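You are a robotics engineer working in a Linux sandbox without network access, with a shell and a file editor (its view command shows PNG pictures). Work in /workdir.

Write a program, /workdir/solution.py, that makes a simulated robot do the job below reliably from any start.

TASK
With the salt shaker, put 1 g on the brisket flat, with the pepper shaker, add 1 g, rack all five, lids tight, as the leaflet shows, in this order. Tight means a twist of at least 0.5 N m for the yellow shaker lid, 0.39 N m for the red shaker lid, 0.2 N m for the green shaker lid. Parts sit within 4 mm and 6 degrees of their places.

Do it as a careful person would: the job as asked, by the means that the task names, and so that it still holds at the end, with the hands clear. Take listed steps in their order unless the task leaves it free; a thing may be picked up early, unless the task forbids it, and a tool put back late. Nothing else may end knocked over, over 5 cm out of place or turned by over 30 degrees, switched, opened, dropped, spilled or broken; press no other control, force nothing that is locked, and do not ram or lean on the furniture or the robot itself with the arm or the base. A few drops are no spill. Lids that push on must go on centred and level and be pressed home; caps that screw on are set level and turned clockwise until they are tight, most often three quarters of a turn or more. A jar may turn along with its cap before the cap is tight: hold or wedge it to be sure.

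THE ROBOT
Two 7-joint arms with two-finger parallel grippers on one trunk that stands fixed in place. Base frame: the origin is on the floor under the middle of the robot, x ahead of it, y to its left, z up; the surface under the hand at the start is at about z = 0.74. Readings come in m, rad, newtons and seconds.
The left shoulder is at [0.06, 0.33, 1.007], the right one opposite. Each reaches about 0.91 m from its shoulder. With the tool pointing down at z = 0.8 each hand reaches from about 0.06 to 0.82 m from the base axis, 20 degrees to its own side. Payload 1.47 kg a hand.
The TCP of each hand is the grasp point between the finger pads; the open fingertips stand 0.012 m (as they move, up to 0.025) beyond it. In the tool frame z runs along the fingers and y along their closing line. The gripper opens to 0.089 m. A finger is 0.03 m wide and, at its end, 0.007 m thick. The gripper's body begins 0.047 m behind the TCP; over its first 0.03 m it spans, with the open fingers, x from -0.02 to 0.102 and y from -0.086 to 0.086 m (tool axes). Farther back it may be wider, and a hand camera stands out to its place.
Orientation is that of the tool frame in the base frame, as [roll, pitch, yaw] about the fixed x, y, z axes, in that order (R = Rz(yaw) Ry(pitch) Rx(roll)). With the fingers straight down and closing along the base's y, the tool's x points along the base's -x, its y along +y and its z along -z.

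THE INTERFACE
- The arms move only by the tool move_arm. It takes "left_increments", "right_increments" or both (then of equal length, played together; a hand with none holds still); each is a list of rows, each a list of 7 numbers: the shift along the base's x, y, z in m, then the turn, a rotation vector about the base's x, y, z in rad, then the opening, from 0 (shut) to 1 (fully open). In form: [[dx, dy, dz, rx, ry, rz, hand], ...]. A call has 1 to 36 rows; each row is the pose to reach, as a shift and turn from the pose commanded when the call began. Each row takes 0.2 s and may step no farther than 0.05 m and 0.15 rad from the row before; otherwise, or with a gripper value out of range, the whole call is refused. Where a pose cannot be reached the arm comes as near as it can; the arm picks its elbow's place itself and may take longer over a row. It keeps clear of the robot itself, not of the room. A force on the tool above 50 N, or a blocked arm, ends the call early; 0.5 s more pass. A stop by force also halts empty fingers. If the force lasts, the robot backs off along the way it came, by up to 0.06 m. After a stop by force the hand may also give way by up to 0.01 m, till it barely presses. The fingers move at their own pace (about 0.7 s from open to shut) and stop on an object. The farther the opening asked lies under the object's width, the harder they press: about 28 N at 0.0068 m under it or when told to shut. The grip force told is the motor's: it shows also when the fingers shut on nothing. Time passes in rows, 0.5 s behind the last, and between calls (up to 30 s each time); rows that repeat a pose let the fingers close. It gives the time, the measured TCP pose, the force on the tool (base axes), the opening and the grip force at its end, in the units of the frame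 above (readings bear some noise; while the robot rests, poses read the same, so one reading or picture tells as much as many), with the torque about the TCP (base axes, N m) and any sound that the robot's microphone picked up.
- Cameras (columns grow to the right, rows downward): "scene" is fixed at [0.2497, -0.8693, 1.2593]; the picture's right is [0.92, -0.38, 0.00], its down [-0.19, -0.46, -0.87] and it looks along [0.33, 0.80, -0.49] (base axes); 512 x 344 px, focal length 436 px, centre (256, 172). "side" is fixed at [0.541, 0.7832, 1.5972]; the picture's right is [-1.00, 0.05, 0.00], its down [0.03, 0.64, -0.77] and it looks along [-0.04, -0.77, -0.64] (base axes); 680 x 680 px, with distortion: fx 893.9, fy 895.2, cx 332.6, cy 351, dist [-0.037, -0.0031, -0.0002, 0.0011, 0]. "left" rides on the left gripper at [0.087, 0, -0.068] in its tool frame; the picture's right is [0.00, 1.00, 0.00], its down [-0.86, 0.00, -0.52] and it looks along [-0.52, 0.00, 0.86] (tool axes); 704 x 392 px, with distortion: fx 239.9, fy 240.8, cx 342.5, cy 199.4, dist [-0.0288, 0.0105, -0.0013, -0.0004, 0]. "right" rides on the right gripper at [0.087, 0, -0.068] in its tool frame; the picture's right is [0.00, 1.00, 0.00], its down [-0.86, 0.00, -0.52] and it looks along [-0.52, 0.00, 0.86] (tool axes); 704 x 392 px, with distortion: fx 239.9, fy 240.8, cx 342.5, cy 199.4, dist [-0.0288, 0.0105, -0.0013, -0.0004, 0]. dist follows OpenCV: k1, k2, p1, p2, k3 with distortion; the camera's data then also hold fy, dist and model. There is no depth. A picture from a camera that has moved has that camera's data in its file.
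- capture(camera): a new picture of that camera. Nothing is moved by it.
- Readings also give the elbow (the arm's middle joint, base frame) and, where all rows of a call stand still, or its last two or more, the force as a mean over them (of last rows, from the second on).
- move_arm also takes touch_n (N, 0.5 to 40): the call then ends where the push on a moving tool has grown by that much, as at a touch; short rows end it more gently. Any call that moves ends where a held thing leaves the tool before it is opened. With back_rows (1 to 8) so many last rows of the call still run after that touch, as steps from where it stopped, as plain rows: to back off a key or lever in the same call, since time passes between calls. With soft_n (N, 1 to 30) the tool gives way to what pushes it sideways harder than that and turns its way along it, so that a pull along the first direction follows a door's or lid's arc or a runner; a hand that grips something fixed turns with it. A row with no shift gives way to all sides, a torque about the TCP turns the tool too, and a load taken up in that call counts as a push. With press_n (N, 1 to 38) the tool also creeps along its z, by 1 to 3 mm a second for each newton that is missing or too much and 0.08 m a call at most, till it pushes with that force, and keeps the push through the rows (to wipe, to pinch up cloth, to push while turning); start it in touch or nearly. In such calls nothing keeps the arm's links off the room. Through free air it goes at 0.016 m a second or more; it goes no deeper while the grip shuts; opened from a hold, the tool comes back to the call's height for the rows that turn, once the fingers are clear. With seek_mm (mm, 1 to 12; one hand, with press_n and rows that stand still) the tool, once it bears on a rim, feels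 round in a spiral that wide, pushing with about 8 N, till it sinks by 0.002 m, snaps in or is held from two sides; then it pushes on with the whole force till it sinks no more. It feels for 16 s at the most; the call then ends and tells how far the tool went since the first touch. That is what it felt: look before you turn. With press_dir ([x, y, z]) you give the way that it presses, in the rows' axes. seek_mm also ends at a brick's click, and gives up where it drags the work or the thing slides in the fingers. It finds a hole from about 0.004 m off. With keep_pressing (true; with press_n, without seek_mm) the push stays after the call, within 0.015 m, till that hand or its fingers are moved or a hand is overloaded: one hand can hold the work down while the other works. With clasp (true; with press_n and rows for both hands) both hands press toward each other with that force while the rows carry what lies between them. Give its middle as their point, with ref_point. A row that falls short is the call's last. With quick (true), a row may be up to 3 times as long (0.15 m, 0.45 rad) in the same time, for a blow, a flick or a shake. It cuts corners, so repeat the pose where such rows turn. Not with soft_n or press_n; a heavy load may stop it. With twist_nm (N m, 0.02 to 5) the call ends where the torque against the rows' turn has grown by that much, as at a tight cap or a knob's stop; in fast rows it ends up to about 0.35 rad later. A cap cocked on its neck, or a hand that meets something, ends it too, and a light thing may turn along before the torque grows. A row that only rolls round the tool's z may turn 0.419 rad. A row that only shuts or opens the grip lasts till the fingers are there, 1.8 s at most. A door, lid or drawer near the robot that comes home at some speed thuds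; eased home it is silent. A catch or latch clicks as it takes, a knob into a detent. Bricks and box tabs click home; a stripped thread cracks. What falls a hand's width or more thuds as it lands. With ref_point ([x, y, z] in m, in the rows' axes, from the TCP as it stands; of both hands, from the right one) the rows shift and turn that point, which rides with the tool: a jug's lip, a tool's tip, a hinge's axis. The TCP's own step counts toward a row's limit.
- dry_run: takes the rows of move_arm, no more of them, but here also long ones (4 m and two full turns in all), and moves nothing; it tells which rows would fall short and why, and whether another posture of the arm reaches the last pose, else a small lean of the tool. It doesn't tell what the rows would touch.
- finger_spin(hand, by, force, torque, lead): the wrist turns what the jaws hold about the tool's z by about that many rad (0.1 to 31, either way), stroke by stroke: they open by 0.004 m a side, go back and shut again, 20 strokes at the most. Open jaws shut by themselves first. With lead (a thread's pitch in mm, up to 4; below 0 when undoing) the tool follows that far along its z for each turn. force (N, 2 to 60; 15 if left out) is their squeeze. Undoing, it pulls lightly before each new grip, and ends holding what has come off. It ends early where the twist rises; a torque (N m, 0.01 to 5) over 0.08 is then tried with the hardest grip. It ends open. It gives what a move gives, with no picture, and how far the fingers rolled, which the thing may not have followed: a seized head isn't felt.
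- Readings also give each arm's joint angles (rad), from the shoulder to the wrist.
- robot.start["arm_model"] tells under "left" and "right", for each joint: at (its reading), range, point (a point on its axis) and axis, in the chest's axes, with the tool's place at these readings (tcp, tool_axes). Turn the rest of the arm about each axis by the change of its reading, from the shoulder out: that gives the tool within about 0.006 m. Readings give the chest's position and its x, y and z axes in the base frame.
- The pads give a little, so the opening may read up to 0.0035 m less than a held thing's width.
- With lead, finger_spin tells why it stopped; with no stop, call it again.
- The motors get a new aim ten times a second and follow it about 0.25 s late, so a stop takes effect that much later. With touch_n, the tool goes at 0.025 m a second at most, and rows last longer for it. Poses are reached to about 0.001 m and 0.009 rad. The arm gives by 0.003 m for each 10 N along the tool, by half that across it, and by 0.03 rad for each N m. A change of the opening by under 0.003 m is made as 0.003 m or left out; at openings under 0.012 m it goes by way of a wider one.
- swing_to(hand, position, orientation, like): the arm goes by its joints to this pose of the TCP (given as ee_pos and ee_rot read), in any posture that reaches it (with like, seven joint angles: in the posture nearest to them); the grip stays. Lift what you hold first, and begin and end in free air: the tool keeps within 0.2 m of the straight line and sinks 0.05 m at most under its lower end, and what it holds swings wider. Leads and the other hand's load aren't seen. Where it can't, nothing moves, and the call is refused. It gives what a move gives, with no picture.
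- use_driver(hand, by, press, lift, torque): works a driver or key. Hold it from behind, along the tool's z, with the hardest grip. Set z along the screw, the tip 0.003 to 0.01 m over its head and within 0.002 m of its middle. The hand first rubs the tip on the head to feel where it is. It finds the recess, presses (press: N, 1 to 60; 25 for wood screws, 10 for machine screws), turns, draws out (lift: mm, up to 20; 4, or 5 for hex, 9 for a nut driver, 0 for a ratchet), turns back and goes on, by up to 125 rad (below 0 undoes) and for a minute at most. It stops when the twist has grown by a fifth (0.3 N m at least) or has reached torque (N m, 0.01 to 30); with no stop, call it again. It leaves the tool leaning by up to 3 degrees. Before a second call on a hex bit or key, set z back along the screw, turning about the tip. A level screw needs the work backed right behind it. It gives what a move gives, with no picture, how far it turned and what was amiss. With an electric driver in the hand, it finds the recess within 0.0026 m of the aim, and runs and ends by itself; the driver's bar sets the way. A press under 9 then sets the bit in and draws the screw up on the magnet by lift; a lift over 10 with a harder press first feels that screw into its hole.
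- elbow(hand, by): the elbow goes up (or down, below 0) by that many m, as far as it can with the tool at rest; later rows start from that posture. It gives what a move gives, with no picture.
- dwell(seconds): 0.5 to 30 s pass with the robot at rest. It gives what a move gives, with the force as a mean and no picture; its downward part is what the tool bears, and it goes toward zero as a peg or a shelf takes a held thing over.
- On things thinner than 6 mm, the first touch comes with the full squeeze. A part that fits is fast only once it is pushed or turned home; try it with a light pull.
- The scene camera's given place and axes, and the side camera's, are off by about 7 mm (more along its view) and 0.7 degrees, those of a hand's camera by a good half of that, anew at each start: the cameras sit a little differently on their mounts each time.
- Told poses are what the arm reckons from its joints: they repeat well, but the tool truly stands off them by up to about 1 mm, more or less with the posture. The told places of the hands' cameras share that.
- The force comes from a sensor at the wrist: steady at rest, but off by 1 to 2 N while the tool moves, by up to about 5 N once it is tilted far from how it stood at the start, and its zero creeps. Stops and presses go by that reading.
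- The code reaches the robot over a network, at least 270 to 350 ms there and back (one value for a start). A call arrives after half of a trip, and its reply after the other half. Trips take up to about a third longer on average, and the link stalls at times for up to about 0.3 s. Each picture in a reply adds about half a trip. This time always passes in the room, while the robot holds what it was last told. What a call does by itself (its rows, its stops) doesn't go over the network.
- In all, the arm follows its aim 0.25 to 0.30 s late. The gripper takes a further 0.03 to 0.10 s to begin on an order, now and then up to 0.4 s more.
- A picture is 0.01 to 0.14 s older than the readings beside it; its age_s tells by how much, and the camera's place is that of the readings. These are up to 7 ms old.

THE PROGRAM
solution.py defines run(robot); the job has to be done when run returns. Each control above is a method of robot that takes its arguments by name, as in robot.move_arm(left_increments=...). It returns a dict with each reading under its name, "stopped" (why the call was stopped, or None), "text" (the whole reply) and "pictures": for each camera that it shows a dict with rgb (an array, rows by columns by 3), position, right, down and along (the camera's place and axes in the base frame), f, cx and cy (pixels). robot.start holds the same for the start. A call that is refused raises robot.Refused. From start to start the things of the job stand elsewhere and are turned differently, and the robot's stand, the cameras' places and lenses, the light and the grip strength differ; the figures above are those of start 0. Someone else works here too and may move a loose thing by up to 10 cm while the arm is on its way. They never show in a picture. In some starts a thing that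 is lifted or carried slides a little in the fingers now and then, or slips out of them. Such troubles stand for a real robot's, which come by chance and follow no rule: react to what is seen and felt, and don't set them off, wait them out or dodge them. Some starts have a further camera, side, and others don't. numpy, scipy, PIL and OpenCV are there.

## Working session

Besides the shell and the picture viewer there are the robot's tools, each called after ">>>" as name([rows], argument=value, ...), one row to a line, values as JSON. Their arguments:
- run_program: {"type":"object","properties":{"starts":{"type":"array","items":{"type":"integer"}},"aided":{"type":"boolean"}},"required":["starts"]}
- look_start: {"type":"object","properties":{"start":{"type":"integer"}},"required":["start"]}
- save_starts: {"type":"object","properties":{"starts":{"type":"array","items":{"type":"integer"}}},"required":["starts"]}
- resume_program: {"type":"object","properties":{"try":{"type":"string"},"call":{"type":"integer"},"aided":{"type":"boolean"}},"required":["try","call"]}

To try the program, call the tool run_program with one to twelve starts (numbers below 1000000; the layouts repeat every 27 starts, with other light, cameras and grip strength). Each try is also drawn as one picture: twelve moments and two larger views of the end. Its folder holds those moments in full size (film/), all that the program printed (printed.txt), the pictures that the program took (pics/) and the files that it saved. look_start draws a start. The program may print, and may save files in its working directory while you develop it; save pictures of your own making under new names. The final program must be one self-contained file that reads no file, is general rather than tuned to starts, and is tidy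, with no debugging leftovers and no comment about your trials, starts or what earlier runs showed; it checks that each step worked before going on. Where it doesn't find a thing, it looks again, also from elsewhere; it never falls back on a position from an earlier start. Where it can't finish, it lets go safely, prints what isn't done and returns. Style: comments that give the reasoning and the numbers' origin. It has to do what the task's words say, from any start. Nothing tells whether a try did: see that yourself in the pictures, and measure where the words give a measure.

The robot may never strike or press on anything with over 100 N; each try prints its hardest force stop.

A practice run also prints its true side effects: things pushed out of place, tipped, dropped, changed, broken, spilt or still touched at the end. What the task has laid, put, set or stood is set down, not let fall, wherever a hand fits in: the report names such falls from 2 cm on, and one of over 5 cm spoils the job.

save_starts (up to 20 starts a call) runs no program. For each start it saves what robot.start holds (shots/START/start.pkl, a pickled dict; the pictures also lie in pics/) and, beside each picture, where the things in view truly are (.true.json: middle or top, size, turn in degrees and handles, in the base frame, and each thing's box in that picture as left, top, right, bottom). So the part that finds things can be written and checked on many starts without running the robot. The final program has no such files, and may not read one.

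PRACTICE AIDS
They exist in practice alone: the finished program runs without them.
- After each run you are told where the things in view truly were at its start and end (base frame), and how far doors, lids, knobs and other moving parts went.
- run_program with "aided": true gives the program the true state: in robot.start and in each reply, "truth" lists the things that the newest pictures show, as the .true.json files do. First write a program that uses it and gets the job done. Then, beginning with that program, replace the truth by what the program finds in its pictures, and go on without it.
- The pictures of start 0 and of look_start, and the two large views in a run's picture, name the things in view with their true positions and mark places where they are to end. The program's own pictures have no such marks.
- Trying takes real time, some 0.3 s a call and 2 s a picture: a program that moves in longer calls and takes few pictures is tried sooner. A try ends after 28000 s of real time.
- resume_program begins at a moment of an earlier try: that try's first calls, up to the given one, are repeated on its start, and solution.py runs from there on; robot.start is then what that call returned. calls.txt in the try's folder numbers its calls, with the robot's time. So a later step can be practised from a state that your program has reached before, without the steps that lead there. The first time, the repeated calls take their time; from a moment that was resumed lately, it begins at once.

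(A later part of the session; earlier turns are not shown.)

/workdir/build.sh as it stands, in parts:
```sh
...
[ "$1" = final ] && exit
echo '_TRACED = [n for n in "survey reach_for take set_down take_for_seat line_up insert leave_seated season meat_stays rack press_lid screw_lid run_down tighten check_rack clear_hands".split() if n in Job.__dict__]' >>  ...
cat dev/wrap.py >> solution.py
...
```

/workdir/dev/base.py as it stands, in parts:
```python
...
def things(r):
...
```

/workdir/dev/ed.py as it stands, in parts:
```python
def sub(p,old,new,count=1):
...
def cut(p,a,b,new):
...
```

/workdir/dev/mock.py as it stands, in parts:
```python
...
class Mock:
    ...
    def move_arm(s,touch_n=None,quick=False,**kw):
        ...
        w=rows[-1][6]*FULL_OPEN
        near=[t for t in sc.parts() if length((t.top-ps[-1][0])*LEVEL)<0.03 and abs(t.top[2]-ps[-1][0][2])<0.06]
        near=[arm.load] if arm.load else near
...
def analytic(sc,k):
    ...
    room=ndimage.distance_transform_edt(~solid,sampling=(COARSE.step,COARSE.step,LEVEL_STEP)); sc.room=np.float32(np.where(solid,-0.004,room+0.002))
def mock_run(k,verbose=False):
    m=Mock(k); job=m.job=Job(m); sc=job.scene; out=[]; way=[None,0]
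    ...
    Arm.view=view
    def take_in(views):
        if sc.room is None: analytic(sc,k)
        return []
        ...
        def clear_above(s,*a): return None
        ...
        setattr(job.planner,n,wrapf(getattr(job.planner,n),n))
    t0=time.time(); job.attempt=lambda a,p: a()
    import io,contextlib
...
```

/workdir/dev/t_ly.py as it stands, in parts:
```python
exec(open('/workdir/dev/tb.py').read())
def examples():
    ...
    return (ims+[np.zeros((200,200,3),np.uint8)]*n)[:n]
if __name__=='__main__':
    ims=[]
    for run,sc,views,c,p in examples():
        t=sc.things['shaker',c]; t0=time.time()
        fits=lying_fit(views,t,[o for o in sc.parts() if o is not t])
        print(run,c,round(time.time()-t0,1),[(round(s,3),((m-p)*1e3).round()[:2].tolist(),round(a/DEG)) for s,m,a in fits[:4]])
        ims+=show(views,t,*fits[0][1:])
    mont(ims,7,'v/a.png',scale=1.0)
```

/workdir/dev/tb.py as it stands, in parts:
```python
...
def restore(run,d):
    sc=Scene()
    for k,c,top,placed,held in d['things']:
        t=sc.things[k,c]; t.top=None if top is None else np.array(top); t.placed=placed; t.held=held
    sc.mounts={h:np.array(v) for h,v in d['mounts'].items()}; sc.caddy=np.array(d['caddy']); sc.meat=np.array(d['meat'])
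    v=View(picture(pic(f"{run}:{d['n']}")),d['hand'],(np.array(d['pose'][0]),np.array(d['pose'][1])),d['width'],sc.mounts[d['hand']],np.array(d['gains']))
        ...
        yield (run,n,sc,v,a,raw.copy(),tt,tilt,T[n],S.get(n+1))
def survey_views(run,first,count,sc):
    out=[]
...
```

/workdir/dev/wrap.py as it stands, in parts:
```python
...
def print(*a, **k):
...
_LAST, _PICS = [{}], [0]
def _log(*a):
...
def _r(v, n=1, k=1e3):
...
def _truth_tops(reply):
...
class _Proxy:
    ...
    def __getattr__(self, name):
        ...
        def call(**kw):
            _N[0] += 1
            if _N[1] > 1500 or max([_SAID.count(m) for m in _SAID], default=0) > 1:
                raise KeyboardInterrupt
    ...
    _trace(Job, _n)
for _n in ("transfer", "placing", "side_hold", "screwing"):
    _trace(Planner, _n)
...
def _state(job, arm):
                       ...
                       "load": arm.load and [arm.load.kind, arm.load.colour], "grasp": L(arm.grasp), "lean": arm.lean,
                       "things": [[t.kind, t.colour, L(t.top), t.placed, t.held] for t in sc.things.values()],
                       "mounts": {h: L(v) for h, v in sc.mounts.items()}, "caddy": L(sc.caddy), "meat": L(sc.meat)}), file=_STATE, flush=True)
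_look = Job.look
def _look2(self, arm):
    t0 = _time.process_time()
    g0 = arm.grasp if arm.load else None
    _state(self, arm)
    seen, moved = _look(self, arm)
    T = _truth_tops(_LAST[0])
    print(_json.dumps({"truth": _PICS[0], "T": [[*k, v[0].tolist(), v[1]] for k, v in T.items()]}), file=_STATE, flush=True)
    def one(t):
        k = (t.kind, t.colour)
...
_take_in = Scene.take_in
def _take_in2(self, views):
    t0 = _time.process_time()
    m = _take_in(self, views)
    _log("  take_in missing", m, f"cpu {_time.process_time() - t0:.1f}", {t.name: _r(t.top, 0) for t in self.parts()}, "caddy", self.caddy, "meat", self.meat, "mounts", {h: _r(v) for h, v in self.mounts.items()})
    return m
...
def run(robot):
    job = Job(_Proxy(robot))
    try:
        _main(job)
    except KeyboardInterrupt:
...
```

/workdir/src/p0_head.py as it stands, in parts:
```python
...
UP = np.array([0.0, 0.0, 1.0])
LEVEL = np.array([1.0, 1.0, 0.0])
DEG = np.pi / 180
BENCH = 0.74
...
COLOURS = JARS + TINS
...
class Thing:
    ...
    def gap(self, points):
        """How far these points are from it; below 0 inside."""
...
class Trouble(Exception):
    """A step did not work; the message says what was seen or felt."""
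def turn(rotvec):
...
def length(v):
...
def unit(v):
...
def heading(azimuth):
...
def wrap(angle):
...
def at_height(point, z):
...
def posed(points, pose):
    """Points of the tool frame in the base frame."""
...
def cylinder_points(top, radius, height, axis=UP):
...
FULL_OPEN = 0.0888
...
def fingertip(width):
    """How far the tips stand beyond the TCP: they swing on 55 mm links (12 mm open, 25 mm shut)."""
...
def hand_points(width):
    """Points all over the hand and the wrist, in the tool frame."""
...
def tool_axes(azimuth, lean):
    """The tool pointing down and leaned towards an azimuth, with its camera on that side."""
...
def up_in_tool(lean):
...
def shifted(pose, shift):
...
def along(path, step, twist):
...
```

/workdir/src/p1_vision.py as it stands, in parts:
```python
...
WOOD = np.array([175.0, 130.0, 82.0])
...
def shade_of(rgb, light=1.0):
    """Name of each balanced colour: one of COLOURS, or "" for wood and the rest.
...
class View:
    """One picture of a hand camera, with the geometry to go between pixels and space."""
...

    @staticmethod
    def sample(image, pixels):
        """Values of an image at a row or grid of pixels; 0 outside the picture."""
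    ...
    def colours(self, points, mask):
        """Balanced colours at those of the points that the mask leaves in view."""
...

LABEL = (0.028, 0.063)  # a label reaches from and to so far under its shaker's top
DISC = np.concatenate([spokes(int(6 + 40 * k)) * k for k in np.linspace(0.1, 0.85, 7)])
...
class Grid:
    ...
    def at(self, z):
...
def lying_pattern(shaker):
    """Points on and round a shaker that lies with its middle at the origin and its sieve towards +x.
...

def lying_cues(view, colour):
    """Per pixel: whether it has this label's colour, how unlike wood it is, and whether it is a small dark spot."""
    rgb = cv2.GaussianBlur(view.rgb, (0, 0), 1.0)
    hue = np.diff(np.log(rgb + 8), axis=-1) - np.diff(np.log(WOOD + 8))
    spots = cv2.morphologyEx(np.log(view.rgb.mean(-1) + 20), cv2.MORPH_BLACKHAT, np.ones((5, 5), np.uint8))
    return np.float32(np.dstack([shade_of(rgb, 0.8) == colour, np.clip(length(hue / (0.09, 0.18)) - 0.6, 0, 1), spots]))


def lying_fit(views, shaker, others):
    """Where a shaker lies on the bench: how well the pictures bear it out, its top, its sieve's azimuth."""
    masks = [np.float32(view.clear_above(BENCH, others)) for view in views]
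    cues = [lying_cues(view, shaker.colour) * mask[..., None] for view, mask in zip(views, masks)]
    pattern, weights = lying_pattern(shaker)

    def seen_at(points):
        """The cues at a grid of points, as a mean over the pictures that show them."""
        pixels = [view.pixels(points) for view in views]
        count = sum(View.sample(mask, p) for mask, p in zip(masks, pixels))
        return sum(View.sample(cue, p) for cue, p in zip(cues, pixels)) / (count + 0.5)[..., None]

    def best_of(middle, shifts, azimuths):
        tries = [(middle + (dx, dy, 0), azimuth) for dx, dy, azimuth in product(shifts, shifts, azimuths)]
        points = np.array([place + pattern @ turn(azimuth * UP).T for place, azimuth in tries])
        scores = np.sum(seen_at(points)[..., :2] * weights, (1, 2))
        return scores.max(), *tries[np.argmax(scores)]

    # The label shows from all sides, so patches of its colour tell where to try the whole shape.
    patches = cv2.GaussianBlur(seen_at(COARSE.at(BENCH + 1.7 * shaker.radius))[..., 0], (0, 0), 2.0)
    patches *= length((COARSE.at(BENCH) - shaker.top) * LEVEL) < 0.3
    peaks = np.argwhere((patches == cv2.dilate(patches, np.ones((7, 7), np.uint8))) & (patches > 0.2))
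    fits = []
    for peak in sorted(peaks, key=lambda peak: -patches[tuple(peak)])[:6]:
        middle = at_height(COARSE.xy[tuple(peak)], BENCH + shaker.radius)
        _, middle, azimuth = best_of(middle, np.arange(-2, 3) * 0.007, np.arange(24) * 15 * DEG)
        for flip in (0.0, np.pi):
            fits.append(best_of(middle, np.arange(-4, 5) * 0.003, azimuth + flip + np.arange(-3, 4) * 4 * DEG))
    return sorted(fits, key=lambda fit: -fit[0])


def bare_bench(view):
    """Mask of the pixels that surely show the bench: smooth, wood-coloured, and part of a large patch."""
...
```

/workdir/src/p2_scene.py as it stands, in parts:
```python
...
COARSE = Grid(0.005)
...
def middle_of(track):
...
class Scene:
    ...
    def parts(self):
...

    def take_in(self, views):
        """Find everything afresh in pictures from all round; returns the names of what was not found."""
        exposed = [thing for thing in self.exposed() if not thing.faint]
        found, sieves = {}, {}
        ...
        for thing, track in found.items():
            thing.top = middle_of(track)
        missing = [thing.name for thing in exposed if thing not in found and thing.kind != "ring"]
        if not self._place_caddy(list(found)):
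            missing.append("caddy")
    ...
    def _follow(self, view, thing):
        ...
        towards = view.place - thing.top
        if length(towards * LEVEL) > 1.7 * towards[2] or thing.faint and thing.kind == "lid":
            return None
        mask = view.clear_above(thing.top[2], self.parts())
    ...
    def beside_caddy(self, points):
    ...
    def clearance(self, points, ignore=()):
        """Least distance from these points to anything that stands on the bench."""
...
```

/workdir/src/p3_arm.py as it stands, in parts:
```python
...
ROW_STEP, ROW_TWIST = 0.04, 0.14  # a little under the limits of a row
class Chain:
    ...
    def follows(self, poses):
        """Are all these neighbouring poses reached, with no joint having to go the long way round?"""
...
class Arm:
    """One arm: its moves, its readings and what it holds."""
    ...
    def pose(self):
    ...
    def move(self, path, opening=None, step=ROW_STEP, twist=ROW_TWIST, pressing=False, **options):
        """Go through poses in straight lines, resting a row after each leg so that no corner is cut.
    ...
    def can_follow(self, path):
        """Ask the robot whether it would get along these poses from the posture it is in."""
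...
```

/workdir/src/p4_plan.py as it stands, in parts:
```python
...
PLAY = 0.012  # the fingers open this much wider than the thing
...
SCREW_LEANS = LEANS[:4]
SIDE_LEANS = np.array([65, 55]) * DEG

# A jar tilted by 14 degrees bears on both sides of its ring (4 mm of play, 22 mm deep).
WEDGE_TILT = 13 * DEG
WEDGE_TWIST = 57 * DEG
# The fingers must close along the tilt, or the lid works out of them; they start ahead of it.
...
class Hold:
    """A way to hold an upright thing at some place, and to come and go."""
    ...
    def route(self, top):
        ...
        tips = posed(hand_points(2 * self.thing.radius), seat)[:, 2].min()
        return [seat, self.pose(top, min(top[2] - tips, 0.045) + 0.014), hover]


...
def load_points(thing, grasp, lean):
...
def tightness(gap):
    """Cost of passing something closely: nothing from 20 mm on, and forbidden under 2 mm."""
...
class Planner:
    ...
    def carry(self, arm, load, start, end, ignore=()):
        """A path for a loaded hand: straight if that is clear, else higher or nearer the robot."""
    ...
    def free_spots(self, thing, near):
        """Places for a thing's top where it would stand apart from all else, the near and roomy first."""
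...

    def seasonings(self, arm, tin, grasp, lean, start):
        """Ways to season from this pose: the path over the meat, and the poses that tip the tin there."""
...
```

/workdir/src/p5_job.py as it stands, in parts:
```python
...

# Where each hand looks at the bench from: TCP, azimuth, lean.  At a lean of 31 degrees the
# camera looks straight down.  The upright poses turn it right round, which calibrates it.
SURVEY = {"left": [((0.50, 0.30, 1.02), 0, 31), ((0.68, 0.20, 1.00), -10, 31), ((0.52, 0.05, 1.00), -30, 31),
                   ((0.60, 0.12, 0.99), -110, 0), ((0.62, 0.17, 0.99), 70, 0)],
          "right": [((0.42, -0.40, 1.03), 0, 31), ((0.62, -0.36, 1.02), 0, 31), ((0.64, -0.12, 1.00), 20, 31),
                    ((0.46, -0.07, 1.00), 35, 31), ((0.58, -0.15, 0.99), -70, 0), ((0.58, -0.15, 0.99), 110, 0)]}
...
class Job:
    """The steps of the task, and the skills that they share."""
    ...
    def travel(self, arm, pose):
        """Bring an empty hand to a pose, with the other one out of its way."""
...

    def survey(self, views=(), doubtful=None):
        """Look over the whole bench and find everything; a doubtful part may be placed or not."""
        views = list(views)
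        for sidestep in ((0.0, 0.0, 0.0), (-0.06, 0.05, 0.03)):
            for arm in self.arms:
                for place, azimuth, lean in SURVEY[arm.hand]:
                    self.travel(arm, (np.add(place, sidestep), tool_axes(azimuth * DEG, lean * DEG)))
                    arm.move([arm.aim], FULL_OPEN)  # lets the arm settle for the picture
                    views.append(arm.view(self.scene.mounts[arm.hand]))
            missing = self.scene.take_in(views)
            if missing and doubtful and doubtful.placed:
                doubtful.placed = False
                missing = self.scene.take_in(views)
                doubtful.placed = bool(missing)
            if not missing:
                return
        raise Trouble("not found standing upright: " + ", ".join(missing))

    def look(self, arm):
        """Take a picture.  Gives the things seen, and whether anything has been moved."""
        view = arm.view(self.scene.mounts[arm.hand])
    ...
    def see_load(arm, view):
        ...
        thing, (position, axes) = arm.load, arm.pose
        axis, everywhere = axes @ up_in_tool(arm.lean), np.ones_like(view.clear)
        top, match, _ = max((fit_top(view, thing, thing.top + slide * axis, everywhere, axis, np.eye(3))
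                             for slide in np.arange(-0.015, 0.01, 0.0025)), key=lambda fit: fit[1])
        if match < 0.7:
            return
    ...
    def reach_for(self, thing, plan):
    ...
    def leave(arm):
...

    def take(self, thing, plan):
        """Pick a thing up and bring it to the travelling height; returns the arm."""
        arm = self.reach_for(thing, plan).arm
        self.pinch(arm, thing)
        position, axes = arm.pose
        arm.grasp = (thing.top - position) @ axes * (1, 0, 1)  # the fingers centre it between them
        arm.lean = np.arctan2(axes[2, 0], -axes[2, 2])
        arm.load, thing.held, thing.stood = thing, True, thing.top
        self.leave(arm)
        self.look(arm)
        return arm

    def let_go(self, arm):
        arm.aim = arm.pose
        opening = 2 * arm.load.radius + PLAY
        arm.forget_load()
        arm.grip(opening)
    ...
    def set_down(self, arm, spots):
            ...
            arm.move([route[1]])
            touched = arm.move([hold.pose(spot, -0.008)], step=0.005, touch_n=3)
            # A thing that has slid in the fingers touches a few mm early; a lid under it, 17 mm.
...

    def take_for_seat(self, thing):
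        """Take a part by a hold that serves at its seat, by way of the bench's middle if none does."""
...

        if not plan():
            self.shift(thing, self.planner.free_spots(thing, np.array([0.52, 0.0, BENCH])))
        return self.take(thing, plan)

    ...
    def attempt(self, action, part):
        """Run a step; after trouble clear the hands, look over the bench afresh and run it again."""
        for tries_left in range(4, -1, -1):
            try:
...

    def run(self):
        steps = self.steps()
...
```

View /workdir/v/a.png

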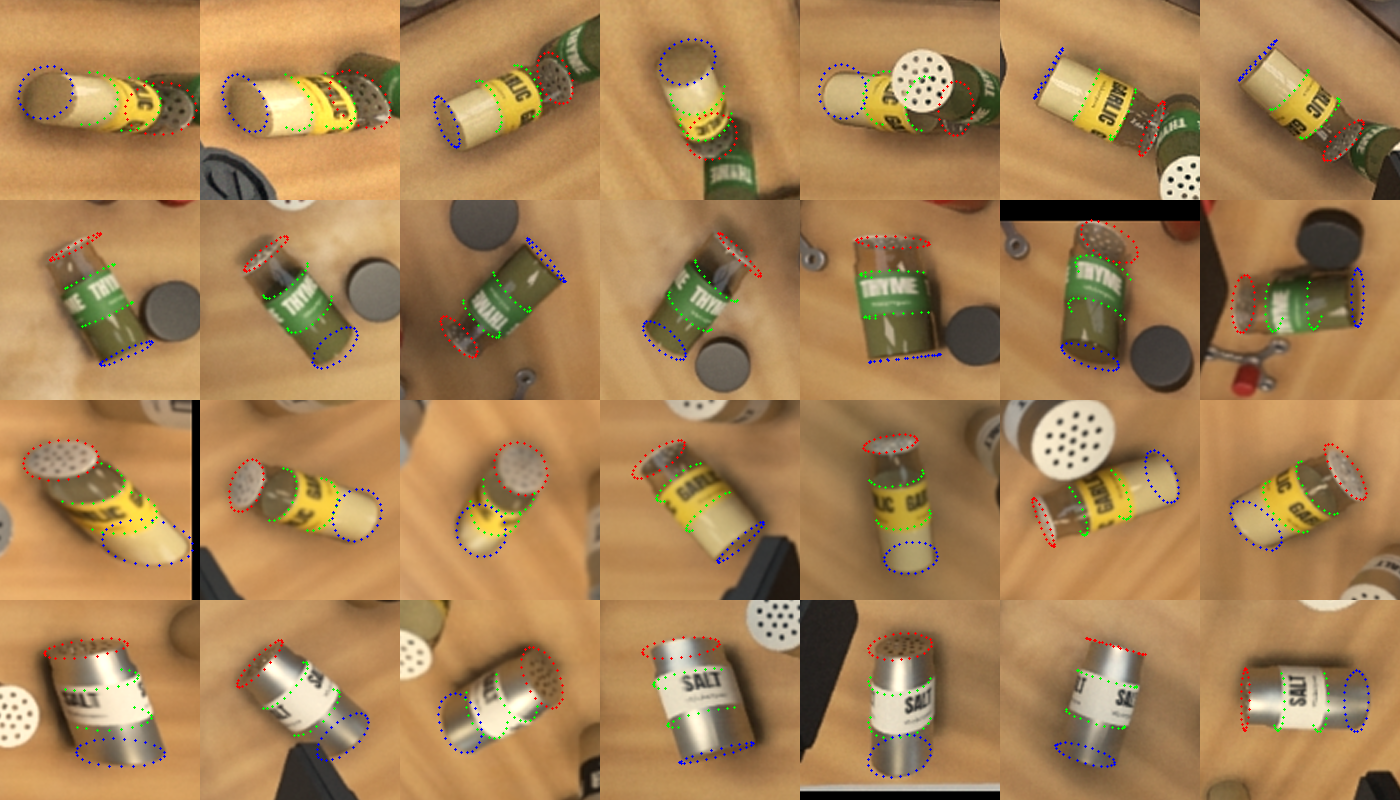

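```bash
cd /workdir && python3 - <<'E'
import sys; sys.path.insert(0,'/workdir/dev')
from ed import *
sub(1,'LABEL = (0.028, 0.063)','LABEL = (0.028, 0.060)')
cut(1,'def lying_cues','def bare_bench','''def lying_cues(view, colour):
    """Per pixel: whether it has this label's colour, and how unlike wood it is."""
    rgb = cv2.GaussianBlur(view.rgb, (0, 0), 1.0)
    hue = np.diff(np.log(rgb + 8), axis=-1) - np.diff(np.log(WOOD + 8))
    return np.float32(np.dstack([shade_of(rgb, 0.8) == colour, np.clip(length(hue / (0.09, 0.18)) - 0.6, 0, 1)]))


def holes_at(views, masks, middle, axis):
    """How spotted an upright face is in the pictures that look at it; 0.04 (a plain one) if none does."""
    first = np.cross(UP, axis)
    points = middle + 0.02 * (DISC[:, :1] * first + DISC[:, 1:2] * UP)
    spotted, weights = [0.04], [0.02]
    for view, mask in zip(views, masks):
        bright, facing = view.colours(points, mask).sum(-1), unit(view.place - middle) @ axis
        if facing > 0.35 and len(bright) > 0.8 * len(points):
            spotted.append(np.percentile(np.abs(np.diff(bright)), 85) / (np.median(bright) + 60))
            weights.append(facing ** 2)
    return np.average(spotted, weights=weights)


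def find_lying(views, shaker, others, allowed):
    """The top of a shaker that lies on an allowed part of the bench, and its sieve's azimuth; or None."""
    masks = [np.float32(view.clear_above(BENCH, others) > 0) for view in views]
    cues = [lying_cues(view, shaker.colour) * mask[..., None] for view, mask in zip(views, masks)]
    pattern, weights = lying_pattern(shaker)

    def seen_at(points):
        """The cues at a grid of points, as a mean over the pictures that show them."""
        pixels = [view.pixels(points) for view in views]
        count = sum(View.sample(mask, p) for mask, p in zip(masks, pixels))
        return sum(View.sample(cue, p) for cue, p in zip(cues, pixels)) / (count + 0.5)[..., None]

    def best_of(middle, shifts, azimuths):
        tries = [(middle + (dx, dy, 0), azimuth) for dx, dy, azimuth in product(shifts, shifts, azimuths)]
        points = np.array([place + pattern @ turn(azimuth * UP).T for place, azimuth in tries])
        scores = np.sum(seen_at(points) * weights, (1, 2))
        return scores.max(), *tries[np.argmax(scores)]

    # The label shows from all sides, so patches of its colour tell where to try the whole shape.
    patches = allowed * cv2.GaussianBlur(seen_at(COARSE.at(BENCH + 1.7 * shaker.radius))[..., 0], (0, 0), 2.0)
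    peaks = np.argwhere((patches == cv2.dilate(patches, np.ones((7, 7), np.uint8))) & (patches > 0.2))
    rough = [best_of(at_height(COARSE.xy[tuple(peak)], BENCH + shaker.radius), np.arange(-2, 3) * 0.007,
                     np.arange(24) * 15 * DEG) for peak in peaks[np.argsort(-patches[tuple(peaks.T)])[:5]]]
    score, middle, azimuth = max(rough, key=lambda fit: fit[0], default=(0.0, None, None))
    DBG.append(score)
    if score < 0.35:
        return None
    ends = []
    for end in (azimuth, azimuth + np.pi):
        score, place, end = best_of(middle, np.arange(-4, 5) * 0.003, end + np.arange(-3, 4) * 4 * DEG)
        top = place + shaker.height / 2 * heading(end)
        ends.append((score + 2 * holes_at(views, masks, top, heading(end)), top, end))
        DBG.append((score, holes_at(views, masks, top, heading(end))))
    return max(ends, key=lambda fit: fit[0])[1:]


DBG = []


''')
sub(2,'''    def take_in(self, views):
        """Find everything afresh in pictures from all round; returns the names of what was not found."""
''','''    def take_in(self, views, fallen=False):
        """Find everything afresh in pictures from all round; returns the names of what was not found.

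        With `fallen`, shakers that do not show upright are looked for on their sides.
        """
''')
sub(2,'''            thing.top = middle_of(track)
        missing = [thing.name for thing in exposed if thing not in found and thing.kind != "ring"]
''','''            thing.top, thing.lying = middle_of(track), None
        lost = [thing for thing in exposed if thing not in found and thing.kind != "ring"]
        missing = [thing.name for thing in lost if not (fallen and self._find_fallen(views, thing, lost))]
''')
sub(2,'''    @staticmethod
    def _tell_apart''','''    def _find_fallen(self, views, thing, lost):
        if thing.kind != "shaker" or thing.placed or self.room is None:
            return False
        allowed = (self.room[..., 2] > 0.01) & (self.beside_caddy(COARSE.at(BENCH)) > 0.01)
        fit = find_lying(views, thing, [part for part in self.parts() if part not in lost], allowed)
        if fit:
            thing.top, thing.lying = fit
        return bool(fit)

    @staticmethod
    def _tell_apart''')
sub(2,'''        if length(towards * LEVEL) > 1.7 * towards[2] or thing.faint and thing.kind == "lid":
''','''        if length(towards * LEVEL) > 1.7 * towards[2] or thing.lying is not None or thing.faint and thing.kind == "lid":
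''')
sub(4,'''        return [seat, self.pose(top, min(top[2] - tips, 0.045) + 0.014), hover]
''','''        highest = top[2] + self.thing.radius * (self.thing.lying is not None)
        return [seat, self.pose(top, min(highest - tips, 0.045) + 0.014), hover]
''')
sub(4,'''    def seasonings(''','''    def lying_hold(self, shaker):
        """The best hold across a lying shaker from which the hand can stand it up; or None.

        The wrist has to be over the sieve's end, so that it ends up above the bench.
        """
        holds = []
        for arm, (side, lean, depth) in product(self.arms, LYING_HOLDS):
            azimuth, lean = shaker.lying + side * DEG, lean * DEG
            # With the axis 11 mm behind the tips, the pads' corners stay 4 mm over the bench.
            grasp = (fingertip(2 * shaker.radius) - 0.011) * UP + depth * shaker.axis @ tool_axes(azimuth, lean)
            hold = Hold(arm, shaker, lean, azimuth, grasp, 0.0, False, 0.0)
            route = hold.route(shaker.top)
            hold.cost = tightness(self.gap(route[:1] + along(route, 0.02, ROW_TWIST),
                                           hand_points(2 * shaker.radius + 1.5 * PLAY), (shaker,)))
            if np.isfinite(hold.cost) and arm.chain.follows(route) and posed(-0.25 * UP, route[-1])[0] > 0.2:
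                holds.append(hold)
        return min(holds, key=lambda hold: hold.cost, default=None)

    def seasonings(''')
sub(4,'''SIDE_LEANS = np.array([65, 55]) * DEG
''','''SIDE_LEANS = np.array([65, 55]) * DEG
# Holds on a lying shaker that keep the camera off the bench both before and after it is stood
# up: the camera's side (degrees from the sieve), the lean, the pads' distance from the sieve.
LYING_HOLDS = [(0, -25, 0.045), (0, -25, 0.033), (0, -15, 0.04), (180, 45, 0.045), (180, 45, 0.033), (180, 35, 0.033)]
''')
cut(5,'    def survey','    def look','''    def survey(self, views=(), doubtful=None):
        """Look over the whole bench and find everything; a doubtful part may be placed or not."""
        views = list(views)
        for again in (False, True):
            for arm in self.arms:
                for place, azimuth, lean in SURVEY[arm.hand]:
                    place = np.add(place, (-0.06, 0.05, 0.03) if again else 0.0)
                    self.travel(arm, (place, tool_axes(azimuth * DEG, lean * DEG)))
                    arm.move([arm.aim], FULL_OPEN)  # lets the arm settle for the picture
                    views.append(arm.view(self.scene.mounts[arm.hand]))
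            missing = self.scene.take_in(views, fallen=again)
            if doubtful and doubtful.placed and doubtful.name in missing:
                doubtful.placed = False
                missing = self.scene.take_in(views, fallen=again)
                doubtful.placed = doubtful.name in missing
            if not missing:
                return
        raise Trouble("not found: " + ", ".join(missing))

''')
sub(5,'''        axis, everywhere = axes @ up_in_tool(arm.lean), np.ones_like(view.clear)
''','''        axis, everywhere = axes @ up_in_tool(arm.lean), np.ones_like(view.clear)
        if (view.place - thing.top) @ axis < 0.02:
            return  # its top faces away from the camera
''')
cut(5,'    def take(self','    def let_go','''    def take(self, thing, plan):
        """Pick a thing up and bring it to the travelling height; returns the arm."""
        arm = self.reach_for(thing, plan).arm
        self.lift(arm, thing)
        return arm

    def lift(self, arm, thing):
        self.pinch(arm, thing)
        position, axes = arm.pose
        arm.grasp = (thing.top - position) @ axes * (1, 0, 1)  # the fingers centre it between them
        arm.lean = np.arctan2(thing.axis @ axes[:, 0], -thing.axis @ axes[:, 2])
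        arm.load, thing.held, thing.stood, thing.lying = thing, True, thing.top, None
        self.leave(arm)
        self.look(arm)

''')
sub(5,'''    def take_for_seat(''','''    def make_room(self, thing, plan):
        """If no hold can be planned, move away the neighbours that are in the way."""
        loose = [other for other in self.scene.parts() if other is not thing and not other.placed
                 and other.lying is None and thing.gap(other.top) < 0.15]
        loose.sort(key=lambda other: thing.gap(at_height(other.top, thing.top[2])))
        for away in (chosen for count in range(3) for chosen in combinations(loose[:4], count)):
            for other in away:
                other.held = True  # plans pass over what is held
            helps = plan()
            for other in away:
                other.held = False
            if helps:
                for other in away:
                    self.shift(other, [spot for spot in self.planner.free_spots(other, other.top)
                                       if thing.gap(spot) > 0.14])
                return

    def stand_up(self, shaker):
        """Take a shaker that has fallen over, and stand it on the bench again."""
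        self.make_room(shaker, partial(self.planner.lying_hold, shaker))
        hold = self.planner.lying_hold(shaker)
        if hold is None:
            raise Trouble(f"no hand gets at the fallen {shaker.name}")
        arm, (seat, above, hover) = hold.arm, hold.route(shaker.top)
        self.travel(arm, hover)
        arm.way_out = [above, hover]
        arm.move([hover, above], 2 * shaker.radius + 1.5 * PLAY)
        if arm.move([shifted(above, -0.005 * UP), seat], step=0.005, touch_n=4):
            raise Trouble(f"the fingers did not get round the fallen {shaker.name}")
        self.lift(arm, shaker)
        self.set_down(arm, self.planner.free_spots(shaker, shaker.top))

    def take_for_seat(''')
sub(5,'''        if not plan():
            self.shift(thing, self.planner.free_spots(thing, np.array([0.52, 0.0, BENCH])))
''','''        if not plan():
            self.shift(thing, self.planner.free_spots(thing, np.array([0.52, 0.0, BENCH])))
''')
sub(5,'''hold.pose(spot, -0.008)], step=0.005''','''hold.pose(spot, -0.012)], step=0.005''')
cut(5,'        for tries_left in range(4','    def run(self)','''        for tries_left in range(TRIES - 1, -1, -1):
            try:
                if tries_left < TRIES - 1:
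                    self.clear_hands()
                    self.survey(doubtful=part)
                    for shaker in [thing for thing in self.scene.parts() if thing.lying is not None]:
                        self.stand_up(shaker)
                return action()
            except (Trouble, self.robot.Refused) as trouble:
                print(f"Trouble: {trouble}")
                if not tries_left or str(trouble).startswith("not found"):
                    raise

''')
sub(5,'''# Where each hand looks''','''TRIES = 8  # for each step

# Where each hand looks''')
E
sed -i 's/def _take_in2(self, views):/def _take_in2(self, views, **k):/; s/m = _take_in(self, views)/m = _take_in(self, views, **k)/; s/{t.name: _r(t.top, 0) for t in self.parts()}, "caddy"/{t.name: _r(t.top, 0) for t in self.parts()}, "lying", {t.name: round(t.lying \/ DEG) for t in self.parts() if t.lying is not None}, globals().get("DBG"), "caddy"/; s/default=0) > 1:/default=0) > 3:/; s/_N\[1\] > 1500/_N[1] > 2200/' dev/wrap.py
sed -i 's/check_rack clear_hands/check_rack clear_hands stand_up make_room shift/' build.sh
sed -i 's/"side_hold", "screwing")/"side_hold", "screwing", "lying_hold")/' dev/wrap.py
sed -i 's/def take_in(views):/def take_in(views,**kw):/' dev/mock.py
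python3 - <<'E'
s=open('/workdir/dev/t_ly.py').read()
s=s[:s.index("if __name__")]+'''if __name__=='__main__':
    for run,sc,views,c,p in examples():
        t=sc.things['shaker',c]; t0=time.time(); DBG.clear()
        allowed=(length((COARSE.at(BENCH)-sc.meat)*LEVEL)>0.17)&(COARSE.xy[...,0]<0.8)&(sc.beside_caddy(COARSE.at(BENCH))>0.01)
        top,az=find_lying(views,t,[o for o in sc.parts() if o is not t],allowed)
        print(run,c,round(time.time()-t0,1),((top-t.height/2*heading(az)-p)*1e3).round(),round(az/DEG),[np.round(x,3).tolist() for x in DBG])
        for o in sc.parts():
            if o.kind=='shaker' and o is not t:
                DBG.clear(); find_lying(views,o,[q for q in sc.parts() if q is not o and q is not t],allowed); print('   upright',o.colour,round(float(DBG[0]),2),end='')
        print()
'''
open('/workdir/dev/t_ly.py','w').write(s)
E
python3 dev/t_ly.py
```

```text
024_start60 yellow 0.9 [3. 0. 1.] 262 [0.506, [0.534, 0.04], [0.43, 0.042]]
   upright green 0.28   upright red 0.33   upright black 0.51   upright white 0.52
024_start64 green 0.7 [ 2. -4.  1.] 30 [0.411, [0.422, 0.04], [0.376, 0.04]]
   upright red 0.35   upright yellow 0.46   upright black 0.44   upright white 0.5
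024_start66 yellow 0.7 [0. 1. 1.] 45 [0.452, [0.46, 0.061], [0.435, 0.04]]
   upright green 0.31   upright red 0.37   upright black 0.47   upright white 0.5
023_start35 white 2.8 [0. 2. 1.] 19 [0.578, [0.588, 0.109], [0.568, 0.04]]
   upright green 0.32   upright red 0.36   upright yellow 0.35   upright black 0.47
```

```bash
cd /workdir && sed -i 's/if score < 0.35:/if score < 0.3:/' src/p1_vision.py && sed -i "s/near=\[t for t in sc.parts() if length((t.top-ps\[-1\]\[0\])\*LEVEL)<0.03 and abs(t.top\[2\]-ps\[-1\]\[0\]\[2\])<0.06\]/near=[t for t in sc.parts() if t.gap(ps[-1][0])<0.0 or t.lying is None and length((t.top-ps[-1][0])*LEVEL)<0.03 and abs(t.top[2]-ps[-1][0][2])<0.06]/; s/^def mock_run(k,verbose=False):/def mock_run(k,verbose=False,run=True):/; s/^    t0=time.time(); job.attempt=/    if not run: return job,m\n    t0=time.time(); job.attempt=/" dev/mock.py && cat > dev/t_ms.py <<'E'
import sys; sys.argv,args=sys.argv[:1],sys.argv[1:]
exec(open('/workdir/dev/mock.py').read())
for k in map(int,args):
    rng=np.random.default_rng(k); out=[]
    for c in COLOURS:
        job,m=mock_run(k,run=False); sc=job.scene; analytic(sc,k); t=sc.things['shaker',c]; origin=t.top.copy()
        for _ in range(30):
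            t.lying=rng.uniform(-np.pi,np.pi); t.top=at_height(origin+0.11*heading(t.lying+rng.normal(0,0.4)),BENCH+t.radius)
            if sc.clearance(cylinder_points(t.top,t.radius,t.height,t.axis),(t,))>0 and t.top[0]>0.33: break
        tag=f'{c[:2]}({t.top[0]:.2f},{t.top[1]:.2f},{t.lying/DEG:.0f})'; before={o:o.top for o in sc.parts()}
        try:
            job.stand_up(t); out.append('ok'+'+'*sum(length(o.top-p)>0.01 for o,p in before.items() if o is not t)+(str(m.notes[:1]) if m.notes else ''))
        except Trouble as e: out.append(tag+str(e)[:14])
    print(k,*out,flush=True)
E
(OMP_NUM_THREADS=1 python3 dev/t_ms.py 0 2 4 6 8 10 12 14 > /tmp/a.txt 2>&1 &  OMP_NUM_THREADS=1 python3 dev/t_ms.py 1 3 5 7 9 11 13 15 > /tmp/b.txt 2>&1; wait; sleep 20; cat /tmp/a.txt /tmp/b.txt)
```

```text
0 gr(0.68,0.24,83)no hand gets a ok+ ok+ ok ok++
2 ok re(0.91,0.26,36)no hand gets a ok ok+['unreached set_down/move [0.4176 0.04   0.7828]'] ok['unreached set_down/move [ 0.5355 -0.1945  0.7954]']
4 gr(0.42,0.29,160)no hand gets a re(0.92,0.26,39)no hand gets a ok ok ok
6 ok ok['unreached set_down/move [0.5396 0.1855 0.7912]'] ye(0.43,0.04,118)no hand gets a ok ok
8 gr(0.75,0.25,133)no hand gets a re(0.69,0.26,-22)no hand gets a ok+ ok+['unreached set_down/move [ 0.4347 -0.1213  0.7907]'] ok+['unreached set_down/move [ 0.4138 -0.191   0.7859]']
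10 ok ok ok+['unreached set_down/move [ 0.5158 -0.136   0.7959]'] ok ok+
12 ok['unreached set_down/move [0.6354 0.2818 0.7959]'] re(0.91,0.33,61)no hand gets a ok['unreached set_down/move [ 0.4137 -0.2909  0.7929]'] ok ok+['unreached set_down/move [ 0.4313 -0.1849  0.9687]']
14 gr(0.80,0.27,119)no hand gets a re(0.74,0.01,-12)no hand gets a ok ok ok['unreached set_down/move [ 0.4615 -0.1681  0.7907]']
1 gr(0.95,0.21,4)no hand gets a ok+ ok++ ok++ ok+
3 gr(0.72,0.30,-149)no hand gets a ok ok ok ok
5 ok ok ok+ ok ok+
7 ok+ ok+ ye(0.85,0.17,2)no hand gets a ok++ ok['unreached set_down/move [ 0.4156 -0.3093  0.7922]']
9 gr(0.85,0.38,37)no hand gets a re(0.59,0.25,130)no hand gets a ok ok ok
11 gr(0.95,0.12,37)no hand gets a ok ok+ ok+ ok
13 gr(0.53,-0.09,-152)no hand gets a ok ok bl(0.48,-0.41,-91)no hand gets a ok
15 gr(0.85,0.35,69)no hand gets a ok ok+ bl(0.41,-0.14,-171)no hand gets a ok+
```

```bash
cd /workdir && python3 - <<'E'
s=open('dev/wrap.py').read()
s=s.replace('''    _state(self, arm)
    seen, moved = _look(self, arm)
    T = _truth_tops(_LAST[0])
    print(_json.dumps({"truth": _PICS[0], "T": [[*k, v[0].tolist(), v[1]] for k, v in T.items()]}), file=_STATE, flush=True)
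''','''    seen, moved = _look(self, arm)
    T = _truth_tops(_LAST[0])
''')
s=s.replace('''_look = Job.look
''','''_view, _JOB = Arm.view, []
def _view2(self, mount, reply=None):
    if reply is None:
        _state(_JOB[0], self)
    v = _view(self, mount, reply)
    if reply is None:
        print(_json.dumps({"truth": _PICS[0], "T": [[*k, v[0].tolist(), v[1]] for k, v in _truth_tops(_LAST[0]).items()]}), file=_STATE, flush=True)
    return v
Arm.view = _view2
_look = Job.look
''')
s=s.replace('''    job = Job(_Proxy(robot))
''','''    job = Job(_Proxy(robot))
    _JOB.append(job)
''')
s=s.replace('''L(t.top), t.placed, t.held] for''','''L(t.top), t.placed, t.held, t.lying] for''')
open('dev/wrap.py','w').write(s)
s=open('dev/tb.py').read()
s=s.replace("for k,c,top,placed,held in d['things']:","for k,c,top,placed,held,*ly in d['things']:").replace("t.held=held\n","t.held=held; t.lying=ly[0] if ly else None\n")
open('dev/tb.py','w').write(s)
E
cat > dev/m_lay.py <<'E'
def _main(job):
    job.survey([arm.view(job.scene.mounts[arm.hand], job.robot.start) for arm in job.arms])
    sc, pl = job.scene, job.planner
    rng = np.random.default_rng(int(abs(sc.caddy[0]) * 1e6))
    laid = 0
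    order = ["red", "black", "white", "green", "yellow"] if rng.random() < 0.6 else ["black", "green", "yellow", "red", "white"]
    for c in order:
        t = sc.things["shaker", c]
        def plan():
            return min((h for arm in job.arms for h in pl.holds(arm, t, t.top, SIDE_LEANS[:1], depth=0.045)), key=lambda h: h.cost, default=None)
        if laid >= 2 or not plan():
            continue
        try:
            arm = job.take(t, plan)
            for _ in range(300):
                az = rng.uniform(-np.pi, np.pi)
                top = np.array([rng.uniform(0.38, 0.65), rng.uniform(-0.3, 0.3), BENCH + t.radius + 0.003])
                hold = Hold(arm, t, arm.lean - np.pi / 2, az, arm.grasp, 0.0, False, 0.0)
                t.lying = az
                route = hold.route(top)
                t.lying = None
                pts = np.concatenate([hand_points(0.07), load_points(t, arm.grasp, arm.lean)])
                if pl.gap(along(route, 0.02, 0.2) + route[:1], pts) > 0.004 and arm.chain.follows(route):
                    path = pl.carry(arm, load_points(t, arm.grasp, arm.lean), arm.pose, route[-1])
                    if path and arm.can_follow(path + route[::-1]):
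                        break
            else:
                job.clear_hands()
                continue
            arm.move(path + [route[1]])
            arm.move([route[0]], step=0.005, touch_n=3)
            arm.way_out = route[1:]
            job.let_go(arm)
            t.top, t.lying = top, az
            _log("LAID", t.name, _r(top), round(az / DEG))
            laid += 1
        except Trouble as e:
            print("T", e)
    first = [1]
    def action():
        if first:
            first.pop()
            raise Trouble("test")
    job.attempt(action, None)
E
./build.sh dev/m_lay.py; OMP_NUM_THREADS=1 python3 dev/mock.py 3 20
```

```text
3 t827 cpu34  []
20 t863 cpu37 NONE-transfer(thyme shaker) trans:grel/r35/c2.7 trans:grel/r35/c2.7 []
```

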